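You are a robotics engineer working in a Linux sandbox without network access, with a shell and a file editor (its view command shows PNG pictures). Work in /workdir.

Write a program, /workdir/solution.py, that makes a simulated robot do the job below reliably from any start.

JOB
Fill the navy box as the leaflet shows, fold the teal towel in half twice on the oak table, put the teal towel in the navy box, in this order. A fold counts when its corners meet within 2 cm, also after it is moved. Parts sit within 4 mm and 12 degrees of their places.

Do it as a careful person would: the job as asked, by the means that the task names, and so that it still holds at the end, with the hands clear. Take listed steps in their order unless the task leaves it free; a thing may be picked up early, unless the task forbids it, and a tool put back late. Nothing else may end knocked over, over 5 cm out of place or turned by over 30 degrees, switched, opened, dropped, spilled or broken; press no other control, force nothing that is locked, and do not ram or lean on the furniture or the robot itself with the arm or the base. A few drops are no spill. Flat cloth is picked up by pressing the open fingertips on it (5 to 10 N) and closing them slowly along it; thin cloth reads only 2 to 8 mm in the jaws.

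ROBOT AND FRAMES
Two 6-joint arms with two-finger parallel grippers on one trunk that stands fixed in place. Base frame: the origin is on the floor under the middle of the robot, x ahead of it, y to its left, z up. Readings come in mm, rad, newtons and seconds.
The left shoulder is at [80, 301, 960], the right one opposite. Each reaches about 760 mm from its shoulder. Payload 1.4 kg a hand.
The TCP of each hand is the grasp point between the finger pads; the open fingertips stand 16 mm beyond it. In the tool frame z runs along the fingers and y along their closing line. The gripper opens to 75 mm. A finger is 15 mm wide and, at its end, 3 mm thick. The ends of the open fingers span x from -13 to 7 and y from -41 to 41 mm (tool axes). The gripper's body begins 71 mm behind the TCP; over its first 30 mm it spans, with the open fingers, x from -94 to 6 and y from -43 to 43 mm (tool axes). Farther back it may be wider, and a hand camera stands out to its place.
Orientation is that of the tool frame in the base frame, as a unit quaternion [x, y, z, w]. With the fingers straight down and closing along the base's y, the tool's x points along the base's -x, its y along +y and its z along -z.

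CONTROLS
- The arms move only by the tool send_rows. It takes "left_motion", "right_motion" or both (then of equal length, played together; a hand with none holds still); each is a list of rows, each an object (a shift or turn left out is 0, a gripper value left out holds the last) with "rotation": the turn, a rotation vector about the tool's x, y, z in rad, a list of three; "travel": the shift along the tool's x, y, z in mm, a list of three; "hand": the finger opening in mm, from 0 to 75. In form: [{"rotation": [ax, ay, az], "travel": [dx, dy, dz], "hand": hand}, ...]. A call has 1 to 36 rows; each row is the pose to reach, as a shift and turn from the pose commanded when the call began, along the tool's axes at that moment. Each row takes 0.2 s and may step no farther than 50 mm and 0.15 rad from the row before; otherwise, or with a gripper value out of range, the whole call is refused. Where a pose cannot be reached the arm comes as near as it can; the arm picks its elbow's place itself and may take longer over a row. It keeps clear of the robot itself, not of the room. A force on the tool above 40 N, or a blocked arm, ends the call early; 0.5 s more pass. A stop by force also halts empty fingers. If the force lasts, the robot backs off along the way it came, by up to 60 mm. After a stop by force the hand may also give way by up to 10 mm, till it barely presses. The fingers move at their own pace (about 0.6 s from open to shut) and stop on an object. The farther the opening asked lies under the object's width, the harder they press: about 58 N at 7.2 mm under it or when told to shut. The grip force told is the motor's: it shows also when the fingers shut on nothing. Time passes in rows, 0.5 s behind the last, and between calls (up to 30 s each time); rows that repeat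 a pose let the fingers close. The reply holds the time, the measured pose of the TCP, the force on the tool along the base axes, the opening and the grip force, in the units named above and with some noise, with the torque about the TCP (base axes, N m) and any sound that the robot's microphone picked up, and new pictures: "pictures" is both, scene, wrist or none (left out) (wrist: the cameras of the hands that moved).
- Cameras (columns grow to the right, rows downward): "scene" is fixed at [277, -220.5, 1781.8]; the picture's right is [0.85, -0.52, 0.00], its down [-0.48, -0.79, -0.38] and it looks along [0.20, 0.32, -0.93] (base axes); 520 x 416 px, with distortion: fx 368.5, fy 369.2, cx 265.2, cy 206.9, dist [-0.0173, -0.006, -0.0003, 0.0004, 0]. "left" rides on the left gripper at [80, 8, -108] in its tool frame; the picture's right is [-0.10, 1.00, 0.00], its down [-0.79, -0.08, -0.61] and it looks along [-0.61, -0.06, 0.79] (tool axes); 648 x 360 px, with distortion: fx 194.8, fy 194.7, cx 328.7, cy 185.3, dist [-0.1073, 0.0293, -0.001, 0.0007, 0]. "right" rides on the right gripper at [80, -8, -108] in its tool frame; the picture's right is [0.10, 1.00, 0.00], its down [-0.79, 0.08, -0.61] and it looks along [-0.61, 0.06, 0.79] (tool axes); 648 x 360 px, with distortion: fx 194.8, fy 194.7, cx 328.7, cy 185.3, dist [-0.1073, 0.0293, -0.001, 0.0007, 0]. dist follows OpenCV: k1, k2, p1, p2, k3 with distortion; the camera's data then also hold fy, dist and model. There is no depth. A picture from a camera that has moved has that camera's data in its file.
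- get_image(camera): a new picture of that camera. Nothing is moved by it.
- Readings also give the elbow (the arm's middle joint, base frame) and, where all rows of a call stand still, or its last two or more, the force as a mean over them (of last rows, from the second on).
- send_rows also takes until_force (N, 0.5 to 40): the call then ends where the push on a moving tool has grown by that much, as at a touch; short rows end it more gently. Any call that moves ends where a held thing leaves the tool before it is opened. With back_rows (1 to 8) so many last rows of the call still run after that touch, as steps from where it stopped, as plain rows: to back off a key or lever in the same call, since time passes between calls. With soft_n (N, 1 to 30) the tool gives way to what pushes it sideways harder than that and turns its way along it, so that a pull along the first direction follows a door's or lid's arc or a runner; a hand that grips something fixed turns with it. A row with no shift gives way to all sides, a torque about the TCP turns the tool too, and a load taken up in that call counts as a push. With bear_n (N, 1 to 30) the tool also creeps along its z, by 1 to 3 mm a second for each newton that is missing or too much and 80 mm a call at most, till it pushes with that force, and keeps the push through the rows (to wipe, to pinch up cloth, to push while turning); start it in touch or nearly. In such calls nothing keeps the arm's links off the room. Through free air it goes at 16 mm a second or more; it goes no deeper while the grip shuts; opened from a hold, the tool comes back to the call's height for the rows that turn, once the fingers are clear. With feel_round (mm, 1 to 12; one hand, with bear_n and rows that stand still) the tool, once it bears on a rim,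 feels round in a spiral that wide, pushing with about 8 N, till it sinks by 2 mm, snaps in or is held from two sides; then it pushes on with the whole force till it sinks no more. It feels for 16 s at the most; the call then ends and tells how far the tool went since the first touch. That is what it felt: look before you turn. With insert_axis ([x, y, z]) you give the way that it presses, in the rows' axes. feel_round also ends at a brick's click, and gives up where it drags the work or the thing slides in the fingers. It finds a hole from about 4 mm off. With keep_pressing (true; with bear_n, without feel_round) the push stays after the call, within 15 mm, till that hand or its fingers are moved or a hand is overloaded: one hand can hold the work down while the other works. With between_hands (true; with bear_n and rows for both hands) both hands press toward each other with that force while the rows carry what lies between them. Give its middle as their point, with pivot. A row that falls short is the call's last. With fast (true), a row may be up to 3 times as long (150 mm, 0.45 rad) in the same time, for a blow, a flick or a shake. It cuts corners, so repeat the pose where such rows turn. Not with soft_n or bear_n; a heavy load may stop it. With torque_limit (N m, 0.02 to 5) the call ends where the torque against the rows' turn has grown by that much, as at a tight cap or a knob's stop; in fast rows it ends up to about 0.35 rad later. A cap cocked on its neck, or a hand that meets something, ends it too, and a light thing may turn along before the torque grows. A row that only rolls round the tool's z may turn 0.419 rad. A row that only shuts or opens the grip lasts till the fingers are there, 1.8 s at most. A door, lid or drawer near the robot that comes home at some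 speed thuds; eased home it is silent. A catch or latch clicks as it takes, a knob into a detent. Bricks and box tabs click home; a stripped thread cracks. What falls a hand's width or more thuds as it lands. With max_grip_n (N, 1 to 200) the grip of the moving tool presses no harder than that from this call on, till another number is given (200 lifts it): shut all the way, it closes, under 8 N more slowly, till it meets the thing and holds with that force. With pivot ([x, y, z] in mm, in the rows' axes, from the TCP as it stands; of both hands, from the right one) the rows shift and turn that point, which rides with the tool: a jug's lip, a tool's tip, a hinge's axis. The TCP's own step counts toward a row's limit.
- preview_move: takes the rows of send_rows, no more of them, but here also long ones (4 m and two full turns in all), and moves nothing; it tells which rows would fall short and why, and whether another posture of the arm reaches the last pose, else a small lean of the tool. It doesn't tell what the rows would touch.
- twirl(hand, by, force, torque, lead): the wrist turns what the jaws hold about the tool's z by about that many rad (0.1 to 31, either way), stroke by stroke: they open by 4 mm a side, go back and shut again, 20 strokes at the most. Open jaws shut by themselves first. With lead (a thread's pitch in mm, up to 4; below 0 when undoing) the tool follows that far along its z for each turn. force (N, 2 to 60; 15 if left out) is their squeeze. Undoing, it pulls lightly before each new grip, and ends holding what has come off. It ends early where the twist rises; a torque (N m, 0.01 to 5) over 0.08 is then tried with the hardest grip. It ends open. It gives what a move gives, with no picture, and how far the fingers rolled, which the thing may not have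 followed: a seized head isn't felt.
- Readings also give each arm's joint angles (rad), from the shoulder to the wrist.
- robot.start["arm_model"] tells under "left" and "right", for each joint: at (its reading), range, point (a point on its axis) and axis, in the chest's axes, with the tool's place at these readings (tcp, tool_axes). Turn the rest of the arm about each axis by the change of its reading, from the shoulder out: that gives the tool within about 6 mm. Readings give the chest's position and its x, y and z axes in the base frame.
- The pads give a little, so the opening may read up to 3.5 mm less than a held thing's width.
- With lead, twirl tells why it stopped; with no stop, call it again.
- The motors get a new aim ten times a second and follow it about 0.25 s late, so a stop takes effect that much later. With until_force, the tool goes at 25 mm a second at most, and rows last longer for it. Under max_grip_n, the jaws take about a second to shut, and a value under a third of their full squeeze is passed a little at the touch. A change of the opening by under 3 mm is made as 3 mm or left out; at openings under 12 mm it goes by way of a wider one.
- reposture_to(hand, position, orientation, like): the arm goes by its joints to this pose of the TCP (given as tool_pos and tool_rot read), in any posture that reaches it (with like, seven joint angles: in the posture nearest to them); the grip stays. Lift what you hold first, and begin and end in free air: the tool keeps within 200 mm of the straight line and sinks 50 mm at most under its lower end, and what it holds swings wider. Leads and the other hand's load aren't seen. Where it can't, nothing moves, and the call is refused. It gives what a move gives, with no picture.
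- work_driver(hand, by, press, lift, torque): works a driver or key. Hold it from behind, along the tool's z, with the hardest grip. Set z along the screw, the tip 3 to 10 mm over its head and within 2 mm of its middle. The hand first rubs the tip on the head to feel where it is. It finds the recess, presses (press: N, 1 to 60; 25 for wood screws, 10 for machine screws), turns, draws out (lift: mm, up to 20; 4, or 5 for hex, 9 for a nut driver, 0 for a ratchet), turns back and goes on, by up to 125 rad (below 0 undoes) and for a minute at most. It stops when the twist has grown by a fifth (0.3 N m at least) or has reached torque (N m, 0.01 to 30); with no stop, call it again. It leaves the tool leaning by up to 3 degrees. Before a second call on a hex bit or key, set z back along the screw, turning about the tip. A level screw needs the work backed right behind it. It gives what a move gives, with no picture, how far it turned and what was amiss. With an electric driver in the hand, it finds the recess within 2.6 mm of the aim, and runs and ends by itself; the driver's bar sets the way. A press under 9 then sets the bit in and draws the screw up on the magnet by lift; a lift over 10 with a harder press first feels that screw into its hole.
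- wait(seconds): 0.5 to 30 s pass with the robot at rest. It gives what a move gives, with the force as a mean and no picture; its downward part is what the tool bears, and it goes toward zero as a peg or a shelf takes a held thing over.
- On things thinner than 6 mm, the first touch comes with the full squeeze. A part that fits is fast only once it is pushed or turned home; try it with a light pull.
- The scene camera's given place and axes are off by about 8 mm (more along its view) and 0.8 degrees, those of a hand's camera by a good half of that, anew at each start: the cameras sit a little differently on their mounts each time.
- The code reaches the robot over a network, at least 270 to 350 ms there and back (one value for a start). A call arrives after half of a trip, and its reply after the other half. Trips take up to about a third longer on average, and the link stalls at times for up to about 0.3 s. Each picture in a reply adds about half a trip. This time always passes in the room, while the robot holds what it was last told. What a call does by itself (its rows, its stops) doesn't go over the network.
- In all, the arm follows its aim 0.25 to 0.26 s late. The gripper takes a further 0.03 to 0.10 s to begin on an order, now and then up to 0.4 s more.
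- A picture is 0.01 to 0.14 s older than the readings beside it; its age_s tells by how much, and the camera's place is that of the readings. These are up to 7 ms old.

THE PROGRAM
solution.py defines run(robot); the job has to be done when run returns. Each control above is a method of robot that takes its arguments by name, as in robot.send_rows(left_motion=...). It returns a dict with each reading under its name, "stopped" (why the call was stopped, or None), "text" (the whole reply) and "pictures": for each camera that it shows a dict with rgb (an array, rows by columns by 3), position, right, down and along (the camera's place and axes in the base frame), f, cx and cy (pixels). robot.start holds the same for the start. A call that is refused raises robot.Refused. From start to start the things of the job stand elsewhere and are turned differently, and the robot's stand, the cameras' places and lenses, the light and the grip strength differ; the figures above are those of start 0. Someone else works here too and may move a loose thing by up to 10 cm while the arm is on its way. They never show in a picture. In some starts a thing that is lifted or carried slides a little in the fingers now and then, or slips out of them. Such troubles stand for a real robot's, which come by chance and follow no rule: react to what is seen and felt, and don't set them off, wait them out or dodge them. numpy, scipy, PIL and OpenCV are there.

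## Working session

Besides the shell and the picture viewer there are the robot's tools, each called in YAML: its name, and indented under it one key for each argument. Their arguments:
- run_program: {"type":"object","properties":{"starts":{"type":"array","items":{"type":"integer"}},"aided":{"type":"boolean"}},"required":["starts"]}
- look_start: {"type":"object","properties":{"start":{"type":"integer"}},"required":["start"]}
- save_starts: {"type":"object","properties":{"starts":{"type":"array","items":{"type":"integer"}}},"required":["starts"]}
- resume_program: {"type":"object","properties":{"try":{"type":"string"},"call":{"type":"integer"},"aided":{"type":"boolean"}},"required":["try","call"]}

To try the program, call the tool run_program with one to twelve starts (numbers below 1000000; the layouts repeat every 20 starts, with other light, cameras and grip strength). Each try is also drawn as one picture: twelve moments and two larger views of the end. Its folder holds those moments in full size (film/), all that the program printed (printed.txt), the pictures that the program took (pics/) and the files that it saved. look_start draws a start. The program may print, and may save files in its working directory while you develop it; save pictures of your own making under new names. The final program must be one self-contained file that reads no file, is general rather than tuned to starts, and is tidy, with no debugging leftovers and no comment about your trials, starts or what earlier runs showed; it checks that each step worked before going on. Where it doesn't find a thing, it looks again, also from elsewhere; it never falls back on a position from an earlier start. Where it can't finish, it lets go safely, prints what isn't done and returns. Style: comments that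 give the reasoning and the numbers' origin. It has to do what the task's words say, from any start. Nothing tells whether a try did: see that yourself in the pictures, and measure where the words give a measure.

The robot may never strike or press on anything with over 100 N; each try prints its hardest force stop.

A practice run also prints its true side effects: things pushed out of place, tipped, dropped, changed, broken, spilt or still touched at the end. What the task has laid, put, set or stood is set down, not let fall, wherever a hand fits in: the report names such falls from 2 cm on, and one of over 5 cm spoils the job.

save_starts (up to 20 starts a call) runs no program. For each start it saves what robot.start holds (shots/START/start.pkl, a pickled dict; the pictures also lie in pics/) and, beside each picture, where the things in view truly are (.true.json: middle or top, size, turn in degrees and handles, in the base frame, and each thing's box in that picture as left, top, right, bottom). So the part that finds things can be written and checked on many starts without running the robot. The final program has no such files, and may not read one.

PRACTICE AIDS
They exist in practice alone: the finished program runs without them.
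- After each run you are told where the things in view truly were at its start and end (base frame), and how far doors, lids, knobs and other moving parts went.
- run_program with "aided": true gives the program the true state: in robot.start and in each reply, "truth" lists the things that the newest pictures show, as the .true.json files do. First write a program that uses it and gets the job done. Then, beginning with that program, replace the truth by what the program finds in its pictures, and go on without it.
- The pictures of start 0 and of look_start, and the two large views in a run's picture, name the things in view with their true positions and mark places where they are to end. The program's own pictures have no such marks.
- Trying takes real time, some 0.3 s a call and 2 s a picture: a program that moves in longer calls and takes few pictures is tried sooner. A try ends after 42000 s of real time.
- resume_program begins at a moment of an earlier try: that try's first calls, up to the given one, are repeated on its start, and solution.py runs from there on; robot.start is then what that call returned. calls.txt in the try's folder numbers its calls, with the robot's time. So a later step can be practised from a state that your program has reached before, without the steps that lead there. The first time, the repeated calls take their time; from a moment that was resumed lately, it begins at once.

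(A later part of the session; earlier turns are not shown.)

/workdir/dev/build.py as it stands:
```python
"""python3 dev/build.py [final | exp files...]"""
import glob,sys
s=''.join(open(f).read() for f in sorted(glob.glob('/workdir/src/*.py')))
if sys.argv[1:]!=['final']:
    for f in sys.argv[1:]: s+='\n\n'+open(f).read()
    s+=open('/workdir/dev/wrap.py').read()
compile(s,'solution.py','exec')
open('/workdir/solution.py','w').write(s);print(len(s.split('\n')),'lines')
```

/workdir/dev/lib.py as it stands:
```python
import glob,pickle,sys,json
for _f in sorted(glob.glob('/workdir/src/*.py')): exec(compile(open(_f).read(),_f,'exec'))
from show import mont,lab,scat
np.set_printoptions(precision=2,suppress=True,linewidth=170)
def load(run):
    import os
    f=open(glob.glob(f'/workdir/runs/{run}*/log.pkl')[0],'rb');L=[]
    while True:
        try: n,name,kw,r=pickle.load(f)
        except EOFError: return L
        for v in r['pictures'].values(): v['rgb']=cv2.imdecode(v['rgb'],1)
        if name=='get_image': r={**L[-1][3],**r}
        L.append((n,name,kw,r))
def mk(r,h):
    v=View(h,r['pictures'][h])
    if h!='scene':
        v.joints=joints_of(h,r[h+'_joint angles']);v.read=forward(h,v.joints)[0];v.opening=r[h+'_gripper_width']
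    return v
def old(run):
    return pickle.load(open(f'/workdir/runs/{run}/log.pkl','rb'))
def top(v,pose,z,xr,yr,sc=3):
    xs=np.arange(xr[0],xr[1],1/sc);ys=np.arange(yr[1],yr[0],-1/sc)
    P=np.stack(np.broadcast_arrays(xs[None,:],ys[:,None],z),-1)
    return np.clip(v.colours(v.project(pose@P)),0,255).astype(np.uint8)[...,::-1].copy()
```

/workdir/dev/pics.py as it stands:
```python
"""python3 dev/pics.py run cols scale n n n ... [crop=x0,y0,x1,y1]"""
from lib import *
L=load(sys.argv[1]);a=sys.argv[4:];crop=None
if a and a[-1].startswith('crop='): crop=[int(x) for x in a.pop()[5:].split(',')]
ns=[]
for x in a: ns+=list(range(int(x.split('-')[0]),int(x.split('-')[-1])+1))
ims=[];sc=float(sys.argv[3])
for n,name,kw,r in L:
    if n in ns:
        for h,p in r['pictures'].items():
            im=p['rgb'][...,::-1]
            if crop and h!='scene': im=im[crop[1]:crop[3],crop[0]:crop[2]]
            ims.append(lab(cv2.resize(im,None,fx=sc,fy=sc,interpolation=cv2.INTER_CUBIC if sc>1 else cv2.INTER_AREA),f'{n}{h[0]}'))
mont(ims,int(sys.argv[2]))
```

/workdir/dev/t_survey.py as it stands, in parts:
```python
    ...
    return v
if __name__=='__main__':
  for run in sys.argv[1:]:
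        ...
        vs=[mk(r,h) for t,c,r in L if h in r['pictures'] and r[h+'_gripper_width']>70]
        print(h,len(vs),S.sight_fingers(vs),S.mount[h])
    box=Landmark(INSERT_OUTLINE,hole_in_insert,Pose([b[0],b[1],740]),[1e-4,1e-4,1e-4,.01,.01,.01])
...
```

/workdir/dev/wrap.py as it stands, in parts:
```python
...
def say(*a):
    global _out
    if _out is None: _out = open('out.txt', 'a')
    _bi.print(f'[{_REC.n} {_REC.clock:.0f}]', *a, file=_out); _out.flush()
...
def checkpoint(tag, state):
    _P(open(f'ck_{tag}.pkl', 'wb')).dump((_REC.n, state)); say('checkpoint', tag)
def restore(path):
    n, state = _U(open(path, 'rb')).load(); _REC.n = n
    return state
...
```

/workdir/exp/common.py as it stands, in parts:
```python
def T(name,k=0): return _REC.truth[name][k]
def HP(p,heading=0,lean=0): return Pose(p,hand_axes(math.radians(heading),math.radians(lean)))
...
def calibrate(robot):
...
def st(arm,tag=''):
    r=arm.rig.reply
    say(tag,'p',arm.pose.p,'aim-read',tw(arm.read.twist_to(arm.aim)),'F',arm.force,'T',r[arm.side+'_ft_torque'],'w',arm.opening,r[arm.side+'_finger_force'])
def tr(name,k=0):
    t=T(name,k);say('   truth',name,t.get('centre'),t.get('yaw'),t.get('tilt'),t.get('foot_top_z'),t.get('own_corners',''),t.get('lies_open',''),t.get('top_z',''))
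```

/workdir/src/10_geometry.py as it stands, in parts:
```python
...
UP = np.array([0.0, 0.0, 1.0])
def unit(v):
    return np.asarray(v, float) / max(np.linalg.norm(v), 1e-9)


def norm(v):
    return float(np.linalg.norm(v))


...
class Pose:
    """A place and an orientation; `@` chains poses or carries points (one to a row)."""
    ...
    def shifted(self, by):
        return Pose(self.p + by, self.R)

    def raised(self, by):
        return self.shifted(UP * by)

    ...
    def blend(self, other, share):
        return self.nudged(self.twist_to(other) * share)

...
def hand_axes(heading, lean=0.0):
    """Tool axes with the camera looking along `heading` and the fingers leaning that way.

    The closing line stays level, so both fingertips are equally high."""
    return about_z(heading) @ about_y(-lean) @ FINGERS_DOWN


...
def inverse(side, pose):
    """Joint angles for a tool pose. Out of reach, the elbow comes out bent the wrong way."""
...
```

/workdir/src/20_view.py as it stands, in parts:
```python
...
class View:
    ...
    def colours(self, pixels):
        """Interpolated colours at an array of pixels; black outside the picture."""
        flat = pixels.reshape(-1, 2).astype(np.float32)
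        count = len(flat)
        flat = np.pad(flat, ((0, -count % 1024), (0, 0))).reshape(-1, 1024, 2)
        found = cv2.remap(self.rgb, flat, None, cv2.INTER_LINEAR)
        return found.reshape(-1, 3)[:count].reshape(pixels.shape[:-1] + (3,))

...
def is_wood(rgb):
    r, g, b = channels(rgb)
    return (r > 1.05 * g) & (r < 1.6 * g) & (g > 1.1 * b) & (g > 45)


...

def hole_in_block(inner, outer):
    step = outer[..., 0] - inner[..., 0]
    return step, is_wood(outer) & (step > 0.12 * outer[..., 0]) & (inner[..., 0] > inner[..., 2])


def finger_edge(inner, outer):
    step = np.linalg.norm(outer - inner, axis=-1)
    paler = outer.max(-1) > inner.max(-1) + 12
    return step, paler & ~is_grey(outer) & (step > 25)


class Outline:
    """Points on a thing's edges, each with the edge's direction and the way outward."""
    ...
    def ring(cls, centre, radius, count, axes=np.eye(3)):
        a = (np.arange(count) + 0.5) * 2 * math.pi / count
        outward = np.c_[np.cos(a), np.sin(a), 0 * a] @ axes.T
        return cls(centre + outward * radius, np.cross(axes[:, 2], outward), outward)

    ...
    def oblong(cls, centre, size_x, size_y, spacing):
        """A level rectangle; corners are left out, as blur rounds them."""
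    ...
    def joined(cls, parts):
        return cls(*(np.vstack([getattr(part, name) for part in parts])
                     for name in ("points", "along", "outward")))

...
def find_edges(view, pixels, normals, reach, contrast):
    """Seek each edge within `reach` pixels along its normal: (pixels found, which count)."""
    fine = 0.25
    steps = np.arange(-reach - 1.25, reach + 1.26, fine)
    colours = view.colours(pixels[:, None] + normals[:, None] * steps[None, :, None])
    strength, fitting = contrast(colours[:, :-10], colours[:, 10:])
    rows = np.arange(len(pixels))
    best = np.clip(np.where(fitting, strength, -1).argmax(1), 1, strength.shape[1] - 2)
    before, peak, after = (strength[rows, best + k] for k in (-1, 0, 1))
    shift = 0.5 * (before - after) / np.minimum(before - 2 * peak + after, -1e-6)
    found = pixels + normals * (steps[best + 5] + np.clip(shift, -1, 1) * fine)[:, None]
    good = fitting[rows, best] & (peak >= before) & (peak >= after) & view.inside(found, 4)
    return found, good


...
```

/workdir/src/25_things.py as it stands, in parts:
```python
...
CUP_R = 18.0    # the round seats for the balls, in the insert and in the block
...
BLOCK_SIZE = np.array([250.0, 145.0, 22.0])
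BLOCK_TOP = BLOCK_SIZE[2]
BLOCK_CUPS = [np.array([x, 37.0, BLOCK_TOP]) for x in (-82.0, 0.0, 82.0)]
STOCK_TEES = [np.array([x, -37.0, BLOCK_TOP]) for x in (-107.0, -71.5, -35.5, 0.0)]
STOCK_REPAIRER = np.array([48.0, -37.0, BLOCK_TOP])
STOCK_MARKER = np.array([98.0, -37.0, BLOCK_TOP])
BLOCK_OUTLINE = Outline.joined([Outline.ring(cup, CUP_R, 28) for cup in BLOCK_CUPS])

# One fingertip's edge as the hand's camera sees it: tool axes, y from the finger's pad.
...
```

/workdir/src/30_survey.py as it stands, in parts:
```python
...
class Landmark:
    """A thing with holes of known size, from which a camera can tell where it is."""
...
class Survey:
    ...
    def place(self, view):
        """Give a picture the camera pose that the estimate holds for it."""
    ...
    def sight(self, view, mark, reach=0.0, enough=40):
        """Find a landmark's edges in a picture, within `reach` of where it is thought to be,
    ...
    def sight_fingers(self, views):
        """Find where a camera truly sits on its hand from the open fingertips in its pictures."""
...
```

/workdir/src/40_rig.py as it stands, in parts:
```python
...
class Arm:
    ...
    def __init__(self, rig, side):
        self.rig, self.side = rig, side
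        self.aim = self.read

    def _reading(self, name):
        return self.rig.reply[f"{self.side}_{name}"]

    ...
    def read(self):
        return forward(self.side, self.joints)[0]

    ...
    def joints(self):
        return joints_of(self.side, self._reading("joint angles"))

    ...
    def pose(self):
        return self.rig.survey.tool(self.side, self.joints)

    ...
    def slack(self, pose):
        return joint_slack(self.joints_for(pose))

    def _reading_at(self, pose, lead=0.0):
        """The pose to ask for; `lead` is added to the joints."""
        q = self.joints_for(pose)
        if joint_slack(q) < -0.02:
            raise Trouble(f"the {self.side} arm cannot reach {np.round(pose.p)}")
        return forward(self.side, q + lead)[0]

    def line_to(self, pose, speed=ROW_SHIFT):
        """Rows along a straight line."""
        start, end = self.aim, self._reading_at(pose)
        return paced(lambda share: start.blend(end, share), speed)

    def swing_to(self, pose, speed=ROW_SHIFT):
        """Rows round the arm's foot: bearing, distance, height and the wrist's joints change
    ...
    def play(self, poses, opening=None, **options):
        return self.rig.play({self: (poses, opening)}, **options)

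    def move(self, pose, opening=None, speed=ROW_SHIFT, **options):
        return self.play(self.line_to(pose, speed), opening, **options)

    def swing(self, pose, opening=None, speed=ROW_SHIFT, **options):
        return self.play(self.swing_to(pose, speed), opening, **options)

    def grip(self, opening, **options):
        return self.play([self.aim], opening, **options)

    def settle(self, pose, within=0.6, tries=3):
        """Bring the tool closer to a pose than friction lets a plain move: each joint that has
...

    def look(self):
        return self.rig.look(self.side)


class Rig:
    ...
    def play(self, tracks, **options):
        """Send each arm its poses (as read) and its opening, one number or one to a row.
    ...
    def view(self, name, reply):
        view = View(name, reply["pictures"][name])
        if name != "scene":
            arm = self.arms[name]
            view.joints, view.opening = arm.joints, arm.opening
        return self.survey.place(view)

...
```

View /workdir/view/a.png

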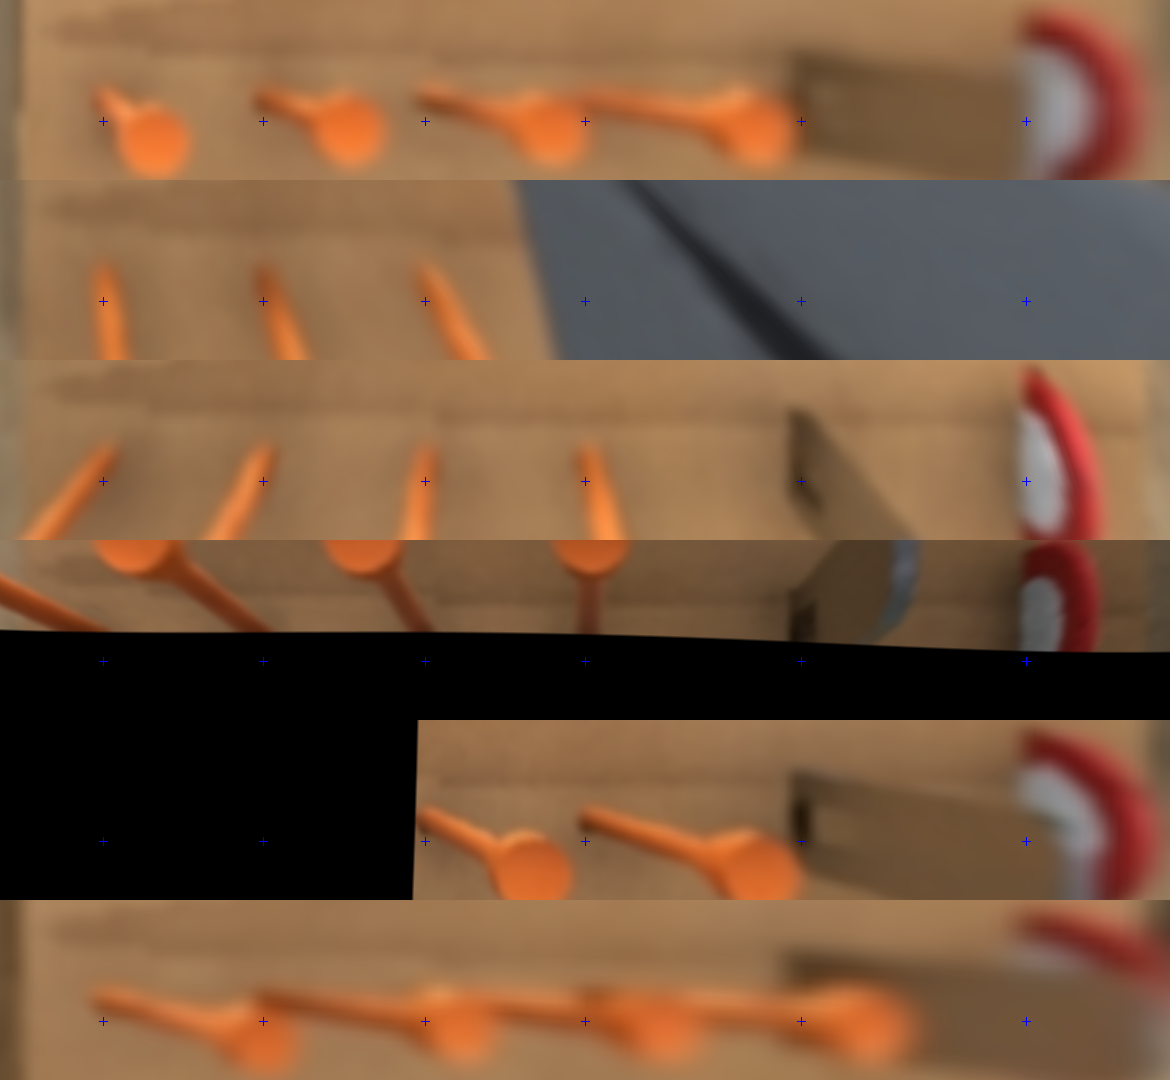

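```bash
cd /workdir && python3 - <<'E'
s=open('src/25_things.py').read()
s=s.replace("[np.array([x, 37.0, BLOCK_TOP]) for x in (-82.0, 0.0, 82.0)]","[np.array([x, 32.7, BLOCK_TOP]) for x in (-75.0, 5.0, 85.0)]")
s=s.replace("(-107.0, -71.5, -35.5, 0.0)","(-107.0, -71.3, -35.5, 0.3)").replace("[98.0, -37.0","[98.5, -37.0")
s=s.replace('''BLOCK_OUTLINE = Outline.joined([Outline.ring(cup, CUP_R, 28) for cup in BLOCK_CUPS])
''','''BLOCK_RINGS = Outline.joined([Outline.ring(cup, CUP_R, 28) for cup in BLOCK_CUPS])
BLOCK_OUTLINE = Outline.joined([BLOCK_RINGS, Outline.oblong(UP * BLOCK_TOP, *BLOCK_SIZE[:2], 12)])


def block_edges(inner, outer):
    """The contrast for BLOCK_OUTLINE: first the cups, then the rim."""
    cups = np.arange(inner.shape[-2]) < len(BLOCK_RINGS.points)
    return tuple(np.where(cups, a, b) for a, b in zip(hole_in_block(inner, outer), rim_of_block(inner, outer)))

''')
open('src/25_things.py','w').write(s)
s=open('src/20_view.py').read()
s=s.replace('''def finger_edge(inner''','''def rim_of_block(inner, outer):
    step = np.linalg.norm(outer - inner, axis=-1)
    return step / 2, is_wood(inner) & (step > 14)


def finger_edge(inner''')
s=s.replace('''    colours = view.colours(pixels[:, None] + normals[:, None] * steps[None, :, None])
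    strength, fitting = contrast(colours[:, :-10], colours[:, 10:])
''','''    colours = view.colours(pixels + normals * steps[:, None, None])
    strength, fitting = (rating.T for rating in contrast(colours[:-10], colours[10:]))
''')
open('src/20_view.py','w').write(s)
s=open('src/40_rig.py').read()
s=s.replace('''        self.aim = self.read

''','''        self.aim = self.read
        self.sag = np.zeros(6)  # how far a load pulls the joints from their aim

''').replace('''    def _reading_at(self, pose, lead=0.0):
        """The pose to ask for; `lead` is added to the joints."""''','''    def _reading_at(self, pose):
        """The pose to ask for.  """''').replace("q + lead)","q + self.sag)")
s=s.replace('''    def look(self):
''','''    def weigh(self):
        """Learn the sag from a load that hangs free."""
        self.sag = inverse(self.side, self.aim) - self.joints

    def look(self):
''',1)
open('src/40_rig.py','w').write(s)
s=open('exp/common.py').read()
s=s.replace("hole_in_block","block_edges");open('exp/common.py','w').write(s)
s=open('dev/t_survey.py').read()
s=s.replace("hole_in_block","block_edges");s=s[:s.find('def mk')]+s[s.find("if __name__"):]
s=s.replace("print(h,len(vs),S.sight_fingers(vs),S.mount[h])","S.place(vs[0]);print(h,len(vs),S.sight_fingers(vs),S.mount[h].p)");open('dev/t_survey.py','w').write(s)
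E
python3 dev/t_survey.py 003_start3 003_start8 003_start12
cat > exp/e2.py <<'E'
def run(robot):
    s=calibrate(robot);checkpoint('cal',s)
    rig=s.rig;R=rig.right;L=rig.left;blk=s.blk;S=rig.survey
    G=Pose([1,59,25],hand_axes(0,0))
    L.swing((blk.pose@G).raised(70),44);v=L.look();say(S.sight(v,blk,8))
    L.move((blk.pose@G).raised(22));L.settle((blk.pose@G).raised(22),1);st(L,'above');v=L.look()
    L.move((blk.pose@G).raised(-3),speed=6);st(L,'down')
    L.grip(0);st(L,'shut');L.look();tr('wooden stock block')
    P=L.pose
    for dz in(15,30,45,55):
        L.move(P.raised(dz),speed=6);st(L,f'lift{dz}');L.look();tr('wooden stock block')
    L.weigh();say(L.sag*1000)
    L.move(P.raised(28),speed=6);st(L,'comp');L.look();tr('wooden stock block')
    Q=Pose([430,0,740])@G
    for k in(1,2,3):
        L.move(P.blend(Q,k/3).raised(28),speed=20);st(L,'over');L.look();tr('wooden stock block');L.weigh();say(L.sag*1000)
    L.move(Q.raised(8),speed=5);st(L,'lower');L.look();tr('wooden stock block')
    L.sag*=0
    L.move(Q.raised(3),speed=4);st(L,'lower');L.look();tr('wooden stock block')
    L.grip(44);st(L,'open');L.move(Q.raised(70));L.look();tr('wooden stock block')
    L.swing(HP([300,350,900],0));rig.look('scene');tr('wooden stock block');tr('teal towel')
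    s.blk2=Landmark(BLOCK_OUTLINE,block_edges,Pose([430,0,744]),[.02,.02,.05,10,10,3])
    checkpoint('moved',s)
E
python3 dev/build.py exp/common.py exp/e2.py
```

```text
left 8 3 [  81.32    8.44 -108.69]
right 5 3 [  82.15   -8.62 -104.38]
scene True True [-0.   -0.02 -0.01  7.85 -5.81  4.21]
[457.72 372.32 740.  ] -2.3130616039167937 [457.0, 370.0, 751.0] -2.0
left [-0.02 -0.29  0.29  0.53 -0.04  2.4   0.56  0.36  0.61  0.12 -0.99] [ 4.97  3.63 -2.18] [ 0.03  0.13 -0.04]
right [ 0.41  0.2   0.51  2.44 -1.42 -1.31  0.11  0.34  0.5   0.03 -0.37] [16.81  0.67  2.32] [-0.19 -0.23  0.03]
left 8 3 [  79.5    10.49 -114.76]
right 5 1 [  78.3    -9.96 -112.04]
scene True True [-0.01  0.    0.    1.45 -4.7  -8.04]
[421.79 378.75 740.  ] -0.1818189969376852 [421.0, 379.0, 751.0] 0.0
left [ 0.12 -0.15  0.82 -0.98 -0.11 -1.19  0.61  0.34  0.44  0.12 -1.08] [ 1.3  -0.98  0.8 ] [-0.18 -0.15  0.06]
right [ 0.02  0.19  0.74  4.41  0.46 -4.08  0.04  0.39  0.54 -0.17 -0.35] [26.21 -4.58  0.51] [ 0.22 -0.15  0.01]
left 8 5 [  77.09    5.32 -105.82]
right 5 2 [  79.66   -1.81 -106.22]
scene True True [-0.01  0.    0.01 -3.37 -2.48  3.95]
[419.19 412.32 740.  ] -4.4948018894491675 [418.0, 413.0, 751.0] -5.0
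left [ 0.45 -0.29  0.9   1.72 -1.61 -4.12  0.32  0.35  0.4   0.2  -0.41] [13.58 -1.32  0.89] [-0.06 -0.19  0.  ]
right [ 0.16 -0.25  0.81 -2.33  0.05 -1.35  0.3   0.34  0.47 -0.15 -0.33] [-1.74 -1.36  4.73] [ 0.18  0.09 -0.04]
903 lines
```

run_program:
  starts: [3]
  aided: true

```text
start 3: the program ran to its end; ended at 98 s after 64 calls; force stops 0; side effects: none; picture: runs/007_start3/film.png
truly, at the start (base frame, mm): white gift ball middle [634.0, 341.0, 761.0], turned -126.0 degrees; yellow gift ball middle [635.0, 433.0, 761.0], turned 81.0 degrees; pink gift ball middle [538.0, 486.0, 761.0], turned 173.0 degrees; orange golf tee middle [349.0, 337.0, 781.0], turned -92.0 degrees; orange golf tee middle [384.0, 337.0, 781.0], turned -92.0 degrees; orange golf tee middle [420.0, 335.0, 781.0], turned -92.0 degrees; orange golf tee middle [456.0, 334.0, 781.0], turned -92.0 degrees; silver pitch repairer middle [504.0, 331.0, 782.0], turned -92.0 degrees; red ball marker middle [554.0, 329.0, 766.0], turned -92.0 degrees; teal towel middle [476.0, 81.0, 743.0], its own corners [[322.0, 271.0, 743.0], [342.0, -109.0, 743.0], [620.0, -105.0, 743.0], [601.0, 275.0, 745.0]], 100% lying open; oak table top [640.0, 50.0, 740.0], turned -90.0 degrees; navy box top [561.0, -285.0, 746.0], turned -90.0 degrees; wooden stock block middle [457.0, 370.0, 751.0], turned -92.0 degrees; navy box middle [500.0, -285.0, 757.0], turned -90.0 degrees
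truly, at the end (base frame, mm): white gift ball middle [634.0, 341.0, 761.0], turned -126.0 degrees; yellow gift ball middle [635.0, 433.0, 761.0], turned 81.0 degrees; pink gift ball middle [538.0, 486.0, 761.0], turned 173.0 degrees; orange golf tee middle [328.0, -38.0, 786.0], turned -89.0 degrees; orange golf tee middle [365.0, -40.0, 786.0], turned -91.0 degrees; orange golf tee middle [401.0, -37.0, 786.0], turned -90.0 degrees; orange golf tee middle [437.0, -38.0, 786.0], turned -91.0 degrees; silver pitch repairer middle [483.0, -36.0, 787.0], turned -89.0 degrees; red ball marker middle [535.0, -34.0, 771.0], turned -88.0 degrees; teal towel middle [476.0, 81.0, 743.0], its own corners [[322.0, 271.0, 743.0], [342.0, -109.0, 743.0], [620.0, -105.0, 743.0], [601.0, 275.0, 745.0]], 100% lying open; oak table top [640.0, 50.0, 740.0], turned -90.0 degrees; navy box top [561.0, -285.0, 746.0], turned -90.0 degrees; navy box middle [500.0, -285.0, 757.0], turned -90.0 degrees; wooden stock block middle [434.0, 0.0, 756.0], turned -89.0 degrees
```

```bash
cd /workdir && cat runs/007_start3/out.txt | cut -c1-210
```

```text
[2 4] scene True True
[16 29] right fingers 2 [  82.17   -8.83 -104.66]
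[16 29] True [-1.84  2.5  -0.96  2.37 -2.09  1.7 ]
[16 29] True [ 0.27  0.18  0.19  1.6   2.38 -0.16]
[16 29] True [-0.35  0.22 -0.13 -0.49 -2.19  0.4 ]
[16 29] True [ 0.11 -0.16 -0.16 -0.67 -0.03  0.11]
[16 29] True [-0.02  0.08  0.03  0.5   0.88 -0.05]
[29 54] left fingers 4 [  81.33    8.46 -108.79]
[29 54] True [ 0.35  0.2   2.71 -0.11 -0.7   1.72]
[29 54] True [-0.36  0.1  -0.23  0.3  -0.28 -0.43]
[29 54] True [-0.17 -0.13  0.17 -1.02  0.87  0.19]
[29 54] True [-0.17  0.31  0.23 -1.8  -0.1  -0.63]
[29 54] [456.32 372.56 740.  ] [457.0, 370.0, 751.0]
[29 54] checkpoint cal
[31 58] True
[35 63] above p [459.28 430.17 788.31] aim-read [-0.02 -0.34 -0.14  0.95  0.2   1.22] F [-1.2 -1.  -0.2] T [0.0, 0.03, -0.01] w 44.1 0.1
[37 66] down p [460.26 431.74 765.51] aim-read [-0.11  0.4   0.06 -0.94 -0.28 -3.54] F [-0.7 -0.2  0.4] T [-0.02, 0.02, 0.0] w 44.1 0.1
[38 67] shut p [459.69 430.89 765.57] aim-read [ 0.33  0.29  0.75 -0.39  0.58 -3.59] F [-0.5  -0.38  0.92] T [0.01, -0.2, -0.26] w 25.0 55.0
[39 67]    truth wooden stock block [457.0, 369.0, 751.0] -91.0 0 [740.0, 762.0]   
[40 69] lift15 p [458.37 430.51 766.49] aim-read [ 0.1  -0.33 -0.    1.36  0.33 14.16] F [-0.3  0.  -5. ] T [0.22, -0.14, -0.08] w 25.0 54.9
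[41 69]    truth wooden stock block [458.0, 370.0, 751.0] -91.0 0 [740.0, 763.0]   
[42 71] lift30 p [455.97 433.15 778.77] aim-read [-0.84 -1.02 -0.    3.77 -2.32 16.86] F [ 0.8  0.1 -5.2] T [0.33, -0.01, 0.02] w 25.0 55.4
[43 71]    truth wooden stock block [455.0, 372.0, 762.0] -91.0 2 [747.0, 776.0]   
[44 74] lift45 p [456.43 433.34 792.28] aim-read [-0.81 -1.13 -0.    3.31 -2.51 18.36] F [-0.1  0.2 -6.3] T [0.35, -0.03, -0.01] w 25.0 54.7
[45 74]    truth wooden stock block [455.0, 372.0, 775.0] -91.0 2 [760.0, 790.0]   
[46 75] lift55 p [457.36 432.79 802.97] aim-read [-0.84 -1.02  0.11  2.37 -1.96 17.66] F [ 3.   1.1 -5.5] T [0.33, 0.02, -0.01] w 25.0 54.6
[47 75]    truth wooden stock block [456.0, 373.0, 786.0] -91.0 2 [772.0, 801.0]   
[47 75] [  1.53 -32.   -18.47  37.33 -19.     0.47]
[48 77] comp p [461.65 433.14 799.9 ] aim-read [-1.73 -0.81  0.19  0.78 -4.07 11.28] F [-0.3 -0.8 -4.1] T [0.35, -0.03, 0.03] w 25.0 55.7
[49 77]    truth wooden stock block [461.0, 373.0, 784.0] -91.0 1 [770.0, 797.0]   
[50 80] over p [449.95 309.46 797.34] aim-read [-1.38 -0.94 -0.04  2.79 -5.09 12.85] F [ 3.1  0.6 -5.8] T [0.33, 0.0, 0.02] w 25.0 54.5
[51 80]    truth wooden stock block [449.0, 251.0, 780.0] -90.0 1 [766.0, 793.0]   
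[51 80] [ -2.57 -27.28 -10.1   21.2  -24.2    2.07]
[52 83] over p [437.55 184.19 795.85] aim-read [-2.21 -0.74  0.24  4.29 -6.92 10.71] F [-0.2  1.4 -5.7] T [0.29, 0.02, 0.01] w 25.0 54.9
[53 83]    truth wooden stock block [438.0, 126.0, 778.0] -90.0 2 [763.0, 792.0]   
[53 83] [  0.67 -17.46 -17.33  11.68 -33.48   3.85]
[54 86] over p [428.45  60.93 789.88] aim-read [-2.7  -0.5  -0.02  4.59 -9.43 15.31] F [-2.4  1.2 -4.6] T [0.36, -0.01, -0.03] w 25.0 54.8
[55 86]    truth wooden stock block [430.0, 3.0, 769.0] -88.0 3 [754.0, 784.0]   
[55 86] [  0.45 -16.63 -33.04  18.22 -36.14  -0.4 ]
[56 88] lower p [434.48  57.54 778.45] aim-read [-2.33 -0.14 -0.24  1.61 -8.25  9.84] F [ 3.  -0.7 -3.9] T [0.05, -0.07, 0.01] w 25.0 54.9
[57 88]    truth wooden stock block [434.0, 0.0, 758.0] -88.0 2 [744.0, 772.0]   
[58 91] lower p [433.48  58.3  773.88] aim-read [ 0.43  0.46  0.03 -2.52  0.74 -5.9 ] F [0.1 1.5 2.2] T [-0.38, -0.17, 0.05] w 25.0 55.2
[59 91]    truth wooden stock block [434.0, 0.0, 756.0] -89.0 1 [744.0, 768.0]   
[60 93] open p [433.31  58.01 773.93] aim-read [ 0.53  0.4   0.03 -2.35  1.02 -5.94] F [-0.44  0.59  1.14] T [-0.02, 0.01, 0.0] w 44.1 0.1
[62 94]    truth wooden stock block [434.0, 0.0, 756.0] -89.0 0 [745.0, 767.0]   
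[64 98]    truth wooden stock block [434.0, 0.0, 756.0] -89.0 0 [745.0, 767.0]   
[64 98]    truth teal towel [476.0, 81.0, 743.0] None None None [[322.0, 271.0, 743.0], [342.0, -109.0, 743.0], [620.0, -105.0, 743.0], [601.0, 275.0, 745.0]] 1.0 746.0
[64 98] checkpoint moved
[64 98] real 101
```

```bash
cd /workdir
cat >> exp/common.py <<'E'
def corners():
    return np.array(T('teal towel')['own_corners'])
def tc(tag=''):
    t=T('teal towel');say('   towel',tag,np.array(t['own_corners']).astype(int).tolist(),t.get('lies_open'),t.get('top_z'))
def pinch(arms,poses,op=40,press=18,step=4):
    rig=arms[0].rig
    rig.play({a:(a.swing_to(P.raised(40)),op) for a,P in zip(arms,poses)})
    rig.play({a:(a.line_to(P.raised(-press),10),op) for a,P in zip(arms,poses)})
    for a in arms: st(a,'pressed')
    ws=list(np.arange(op-step,3,-step))+[0,0]
    rig.play({a:([a.aim]*len(ws),ws) for a in arms})
    for a in arms: st(a,'shut')
def tip(x,y,h,l,z=744):
    R=hand_axes(math.radians(h),math.radians(l));return Pose(np.array([x,y,z])-R@[6 if l>2 else -4.6 if l<-2 else 0,0,16],R)
E
cat > exp/e3.py <<'E'
def run(robot):
    s=restore('/workdir/runs/007_start3/ck_cal.pkl');rig=s.rig;R=rig.right;L=rig.left
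    R.swing(HP([340,-30,800],90,35))
    for (x,y,h,op) in [(345,238,0,40),(400,243,0,28),(460,245,-90,40),(350,180,-90,50)]:
        P=tip(x,y,h,0);say('---',x,y,h,op)
        pinch([L],[P],op);L.look();R.look()
        L.move(P.raised(45),speed=10);st(L,'up');L.look();R.look();tc()
        L.move(P.raised(6),speed=10);L.grip(30);L.move(P.raised(50));R.look();tc()
E
python3 dev/build.py exp/common.py exp/e3.py
```

```text
902 lines
```

resume_program:
  try: "007_start3"
  call: 29
  aided: true

```text
start 3: the program ran to its end; ended at 129 s after 49 calls; force stops 0; side effects: none; picture: runs/008_start3/film.png
truly, at the start (base frame, mm): white gift ball middle [634.0, 341.0, 761.0], turned -126.0 degrees; yellow gift ball middle [635.0, 433.0, 761.0], turned 81.0 degrees; pink gift ball middle [538.0, 486.0, 761.0], turned 173.0 degrees; orange golf tee middle [349.0, 337.0, 781.0], turned -92.0 degrees; orange golf tee middle [384.0, 337.0, 781.0], turned -92.0 degrees; orange golf tee middle [420.0, 335.0, 781.0], turned -92.0 degrees; orange golf tee middle [456.0, 334.0, 781.0], turned -92.0 degrees; silver pitch repairer middle [504.0, 331.0, 782.0], turned -92.0 degrees; red ball marker middle [554.0, 329.0, 766.0], turned -92.0 degrees; teal towel middle [476.0, 81.0, 743.0], its own corners [[322.0, 271.0, 743.0], [342.0, -109.0, 743.0], [620.0, -105.0, 743.0], [601.0, 275.0, 745.0]], 100% lying open; oak table top [640.0, 50.0, 740.0], turned -90.0 degrees; navy box top [561.0, -285.0, 746.0], turned -90.0 degrees; wooden stock block middle [457.0, 370.0, 751.0], turned -92.0 degrees; navy box middle [500.0, -285.0, 757.0], turned -90.0 degrees
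truly, at the end (base frame, mm): white gift ball middle [634.0, 341.0, 761.0], turned -126.0 degrees; yellow gift ball middle [635.0, 433.0, 761.0], turned 81.0 degrees; pink gift ball middle [538.0, 486.0, 761.0], turned 173.0 degrees; orange golf tee middle [349.0, 337.0, 781.0], turned -92.0 degrees; orange golf tee middle [420.0, 335.0, 781.0], turned -92.0 degrees; orange golf tee middle [456.0, 334.0, 781.0], turned -92.0 degrees; silver pitch repairer middle [504.0, 331.0, 782.0], turned -92.0 degrees; red ball marker middle [554.0, 329.0, 766.0], turned -92.0 degrees; teal towel middle [451.0, 110.0, 744.0], its own corners [[307.0, 293.0, 743.0], [331.0, -78.0, 743.0], [609.0, -61.0, 743.0], [540.0, 292.0, 745.0]], 94% lying open; oak table top [640.0, 50.0, 740.0], turned -90.0 degrees; navy box top [561.0, -285.0, 746.0], turned -90.0 degrees; wooden stock block middle [457.0, 370.0, 751.0], turned -92.0 degrees; navy box middle [500.0, -285.0, 757.0], turned -90.0 degrees
```

```bash
cd /workdir && cat runs/008*/out.txt | cut -c1-210; python3 dev/pics.py 008 5 1 30-90 crop=170,60,490,300
```

```text
[30 58] --- 345 238 0 40
[32 63] pressed p [347.54 237.36 760.05] aim-read [  0.36   0.41   0.15  -2.65   0.72 -18.15] F [-2.1  1.9 14.9] T [-0.07, -0.01, -0.02] w 40.2 0.0
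[33 67] shut p [347.06 235.53 759.66] aim-read [  0.83  -0.16  -0.13  -2.13   2.53 -17.73] F [-0.52  0.01 13.14] T [-0.04, 0.01, 0.0] w 3.9 55.6
[36 70] up p [343.66 235.71 802.52] aim-read [ 0.4  -0.27 -0.25  1.36  2.29  2.52] F [-0.4  0.1 -1. ] T [-0.02, 0.0, 0.01] w 3.9 54.9
[38 70]    towel  [[318, 239, 770], [331, -86, 743], [609, -94, 743], [585, 286, 745]] 0.98 798.0
[42 75]    towel  [[318, 280, 743], [331, -86, 743], [609, -94, 743], [587, 286, 745]] 1.0 753.0
[42 75] --- 400 243 0 28
[44 80] pressed p [402.16 240.55 760.07] aim-read [  0.34   0.34  -0.08  -2.23   2.52 -18.14] F [-0.9 -0.2  9.7] T [0.02, 0.01, 0.01] w 26.9 0.0
[45 83] shut p [403.11 240.77 759.96] aim-read [  0.5    0.31   0.04  -3.18   2.3  -18.02] F [-0.65 -0.05  9.8 ] T [0.02, 0.0, -0.02] w 2.7 55.2
[48 87] up p [398.66 240.69 801.82] aim-read [ 0.23 -0.31  0.27  1.35  2.3   3.21] F [ 2.  -0.1 -0.5] T [0.0, 0.01, 0.0] w 2.3 55.3
[50 87]    towel  [[323, 269, 776], [331, -79, 743], [609, -72, 743], [556, 291, 744]] 0.94 801.0
[54 92]    towel  [[328, 291, 743], [331, -79, 743], [609, -72, 743], [556, 291, 744]] 0.96 769.0
[54 92] --- 460 245 -90 40
[56 99] pressed p [461.85 245.4  760.42] aim-read [ -0.05   0.36  -0.12  -1.92  -0.34 -18.52] F [-3.7 -0.1  9.4] T [-0.04, 0.06, -0.04] w 39.4 0.0
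[57 102] shut p [465.18 246.4  761.03] aim-read [ -0.95   1.     0.04  -5.25  -1.31 -19.15] F [-1.88 -0.66  8.51] T [-0.01, 0.0, -0.01] w 3.5 55.3
[60 106] up p [460.08 246.37 801.72] aim-read [-0.55 -0.01  0.16 -0.08 -1.37  3.29] F [ 1.  -0.5 -2.1] T [-0.03, -0.1, -0.01] w 3.5 54.6
[62 106]    towel  [[316, 300, 743], [333, -80, 743], [611, -60, 743], [540, 292, 745]] 0.93 804.0
[66 111]    towel  [[318, 300, 743], [333, -80, 743], [611, -60, 743], [540, 292, 745]] 0.93 770.0
[66 111] --- 350 180 -90 50
[68 116] pressed p [352.44 180.67 760.3 ] aim-read [ -0.3    0.5   -0.12  -2.53  -0.59 -18.42] F [-3.   0.6 14.9] T [0.0, 0.21, 0.03] w 50.3 0.5
[69 120]   ! stopped in row 9 (left hand): the held thing left the tool; the commanded pose is now the measured one []
[69 120] shut p [355.5  181.93 762.91] aim-read [0. 0. 0. 0. 0. 0.] F [-1.78 -0.73 12.51] T [0.02, 0.02, 0.02] w 12.5 0.5
[72 123] up p [347.73 181.44 799.  ] aim-read [-0.31 -0.32  0.05  2.29 -1.46  6.05] F [ 1.1 -0.9 -0.6] T [0.03, -0.01, 0.03] w 12.5 0.0
[74 123]    towel  [[306, 293, 743], [331, -78, 743], [609, -61, 743], [540, 292, 745]] 0.94 769.0
[78 128]    towel  [[307, 293, 743], [331, -78, 743], [609, -61, 743], [540, 292, 745]] 0.94 769.0
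[78 128] real 161
```

View /workdir/view/a.png

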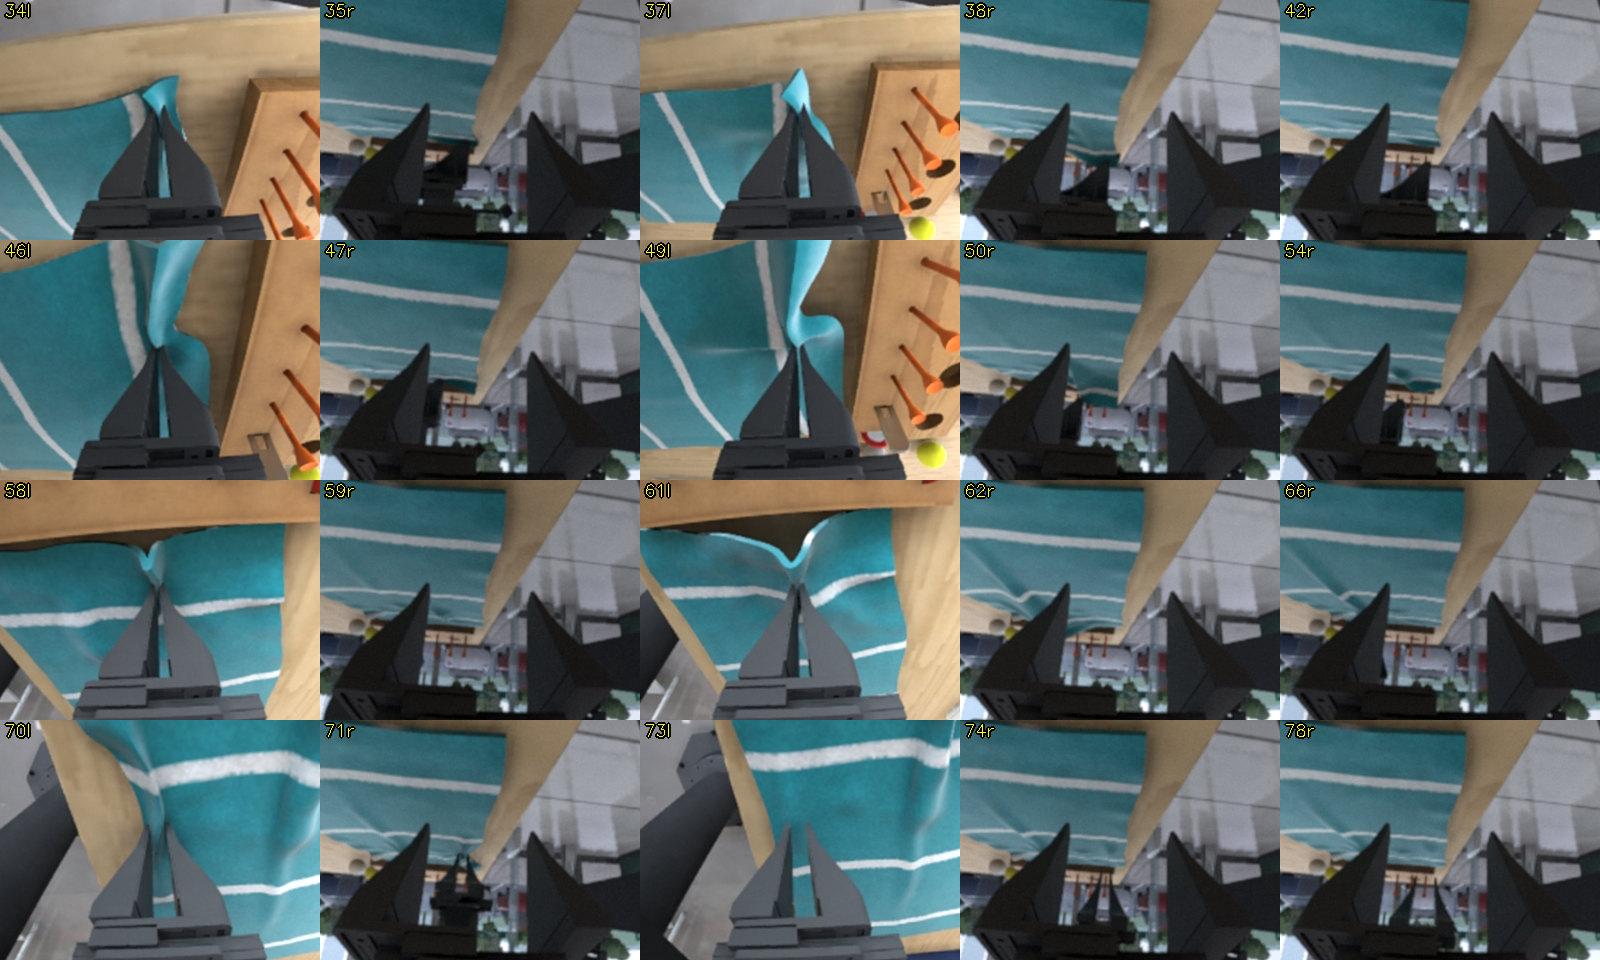

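```bash
cd /workdir && cat >> exp/common.py <<'E'
def ordered():
    C=corners();m=C.mean(0);return {(('far' if c[0]>m[0] else 'near'),('left' if c[1]>m[1] else 'right')):c for c in C}
E
cat > exp/e4.py <<'E'
def run(robot):
    s=restore('/workdir/runs/007_start3/ck_cal.pkl');rig=s.rig;R=rig.right;L=rig.left
    L.swing(HP([300,350,900],0));rig.look('scene');C=ordered();tc()
    ex=unit(C['far','left']-C['near','left']);ex[2]=0;ey=np.cross(UP,ex);h=math.degrees(math.atan2(ex[1],ex[0]))
    A={a:C['far',a.side]-ex*18+ey*(-26 if a is L else 26) for a in(L,R)}
    B={a:C['near',a.side]+ex*18+ey*(-26 if a is L else 26) for a in(L,R)}
    l0={a:next(l for l in range(0,50,2) if a.slack(tip(*A[a][:2],h,l).raised(40))>.03) for a in(L,R)};say(l0.values())
    pinch([L,R],[tip(*A[a][:2],h,l0[a]) for a in(L,R)],36,16);L.look();R.look()
    def at(a,u):
        p=A[a]+(B[a]-A[a])*(1-math.cos(math.pi*u))/2
        return tip(p[0],p[1],h,l0[a]+(35-l0[a])*u,744+95*math.sin(math.pi*u)+10*u)
    us=np.linspace(0,1,33)
    for k0,k1 in((0,8),(8,16),(16,24),(24,28),(28,32)):
        rig.play({a:([a._reading_at(at(a,u)) for u in us[k0+1:k1+1]],None) for a in(L,R)});L.look();R.look();tc(k1)
    st(L);st(R)
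    rig.play({a:([a.aim]*4,[8,14,20,26]) for a in(L,R)});L.look();R.look();tc('open')
    rig.play({a:(a.line_to(a.pose.shifted([-20,0,70]),15),None) for a in(L,R)});L.look();R.look();rig.look('scene');tc('up')
    checkpoint('f1',s)
E
python3 dev/build.py exp/common.py exp/e4.py
```

```text
914 lines
```

resume_program:
  try: "007_start3"
  call: 29
  aided: true

```text
start 3: the program ran to its end; ended at 105 s after 29 calls; force stops 0; side effects: none; picture: runs/009_start3/film.png
truly, at the start (base frame, mm): white gift ball middle [634.0, 341.0, 761.0], turned -126.0 degrees; yellow gift ball middle [635.0, 433.0, 761.0], turned 81.0 degrees; pink gift ball middle [538.0, 486.0, 761.0], turned 173.0 degrees; orange golf tee middle [349.0, 337.0, 781.0], turned -92.0 degrees; orange golf tee middle [384.0, 337.0, 781.0], turned -92.0 degrees; orange golf tee middle [420.0, 335.0, 781.0], turned -92.0 degrees; orange golf tee middle [456.0, 334.0, 781.0], turned -92.0 degrees; silver pitch repairer middle [504.0, 331.0, 782.0], turned -92.0 degrees; red ball marker middle [554.0, 329.0, 766.0], turned -92.0 degrees; teal towel middle [476.0, 81.0, 743.0], its own corners [[322.0, 271.0, 743.0], [342.0, -109.0, 743.0], [620.0, -105.0, 743.0], [601.0, 275.0, 745.0]], 100% lying open; oak table top [640.0, 50.0, 740.0], turned -90.0 degrees; navy box top [561.0, -285.0, 746.0], turned -90.0 degrees; wooden stock block middle [457.0, 370.0, 751.0], turned -92.0 degrees; navy box middle [500.0, -285.0, 757.0], turned -90.0 degrees
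truly, at the end (base frame, mm): white gift ball middle [634.0, 341.0, 761.0], turned -126.0 degrees; yellow gift ball middle [635.0, 433.0, 761.0], turned 81.0 degrees; pink gift ball middle [538.0, 486.0, 761.0], turned 173.0 degrees; orange golf tee middle [349.0, 337.0, 781.0], turned -92.0 degrees; orange golf tee middle [386.0, 336.0, 781.0], turned -92.0 degrees; orange golf tee middle [422.0, 335.0, 781.0], turned -92.0 degrees; orange golf tee middle [458.0, 334.0, 781.0], turned -92.0 degrees; silver pitch repairer middle [506.0, 331.0, 782.0], turned -92.0 degrees; red ball marker middle [555.0, 329.0, 766.0], turned -92.0 degrees; teal towel middle [389.0, 81.0, 749.0], its own corners [[332.0, 270.0, 743.0], [354.0, -108.0, 743.0], [378.0, -96.0, 756.0], [353.0, 267.0, 759.0]], 42% lying open; oak table top [640.0, 50.0, 740.0], turned -90.0 degrees; navy box top [561.0, -285.0, 746.0], turned -90.0 degrees; wooden stock block middle [457.0, 370.0, 751.0], turned -92.0 degrees; navy box middle [500.0, -285.0, 757.0], turned -90.0 degrees
```

```bash
cd /workdir && cat runs/009*/out.txt | cut -c1-210; python3 dev/pics.py 009 4 0.8 33-60 crop=120,30,530,300
```

```text
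[31 56]    towel  [[322, 271, 743], [342, -109, 743], [620, -105, 743], [601, 275, 745]] 1.0 746.0
[31 56] dict_values([12, 22])
[33 62] pressed p [587.84 249.22 761.43] aim-read [  0.11   0.4    0.19  -1.95  -0.39 -16.56] F [ 0.8 -0.2  6.2] T [-0.03, 0.08, 0.01] w 35.9 0.1
[33 62] pressed p [606.45 -75.59 765.73] aim-read [ -0.61   1.33  -0.13  -5.04  -3.58 -21.06] F [-0.8  0.1  6.6] T [-0.03, 0.06, 0.03] w 35.9 0.2
[34 67] shut p [593.05 241.76 762.63] aim-read [  1.51   1.99   0.3   -7.21   7.11 -17.74] F [-0.35 -0.49  4.86] T [0.0, -0.02, -0.07] w 3.5 54.6
[34 67] shut p [613.55 -66.46 767.19] aim-read [ -2.31   3.17  -0.68 -12.03 -12.66 -23.1 ] F [-1.7  -0.02  4.93] T [-0.05, 0.01, -0.01] w 3.5 54.8
[39 71]    towel 8 [[337, 270, 743], [358, -110, 743], [584, -74, 805], [552, 251, 789]] 0.81 818.0
[42 74]    towel 16 [[332, 270, 743], [357, -110, 743], [501, -74, 839], [469, 250, 821]] 0.53 851.0
[45 77]    towel 24 [[331, 270, 743], [357, -110, 743], [419, -73, 816], [385, 251, 799]] 0.41 828.0
[48 80]    towel 28 [[331, 271, 743], [357, -110, 743], [395, -73, 792], [361, 250, 772]] 0.4 803.0
[51 82]    towel 32 [[331, 271, 743], [357, -110, 743], [389, -73, 759], [358, 253, 750]] 0.41 770.0
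[51 82]  p [340.45 237.52 774.59] aim-read [ 1.81  0.93  0.84 -4.39  7.73 -4.04] F [ 0.5 -2.  -0.1] T [-0.03, 0.09, 0.03] w 3.5 55.1
[51 82]  p [359.82 -73.81 776.26] aim-read [-2.12  0.68 -0.7  -4.44 -8.87 -6.34] F [0.8 1.5 1.2] T [-0.07, 0.0, -0.05] w 3.5 55.1
[54 100]    towel open [[332, 270, 743], [354, -107, 743], [384, -79, 755], [358, 252, 750]] 0.42 768.0
[58 103]    towel up [[332, 270, 743], [354, -108, 743], [378, -96, 756], [353, 267, 759]] 0.42 767.0
[58 103] checkpoint f1
[58 103] real 163
```

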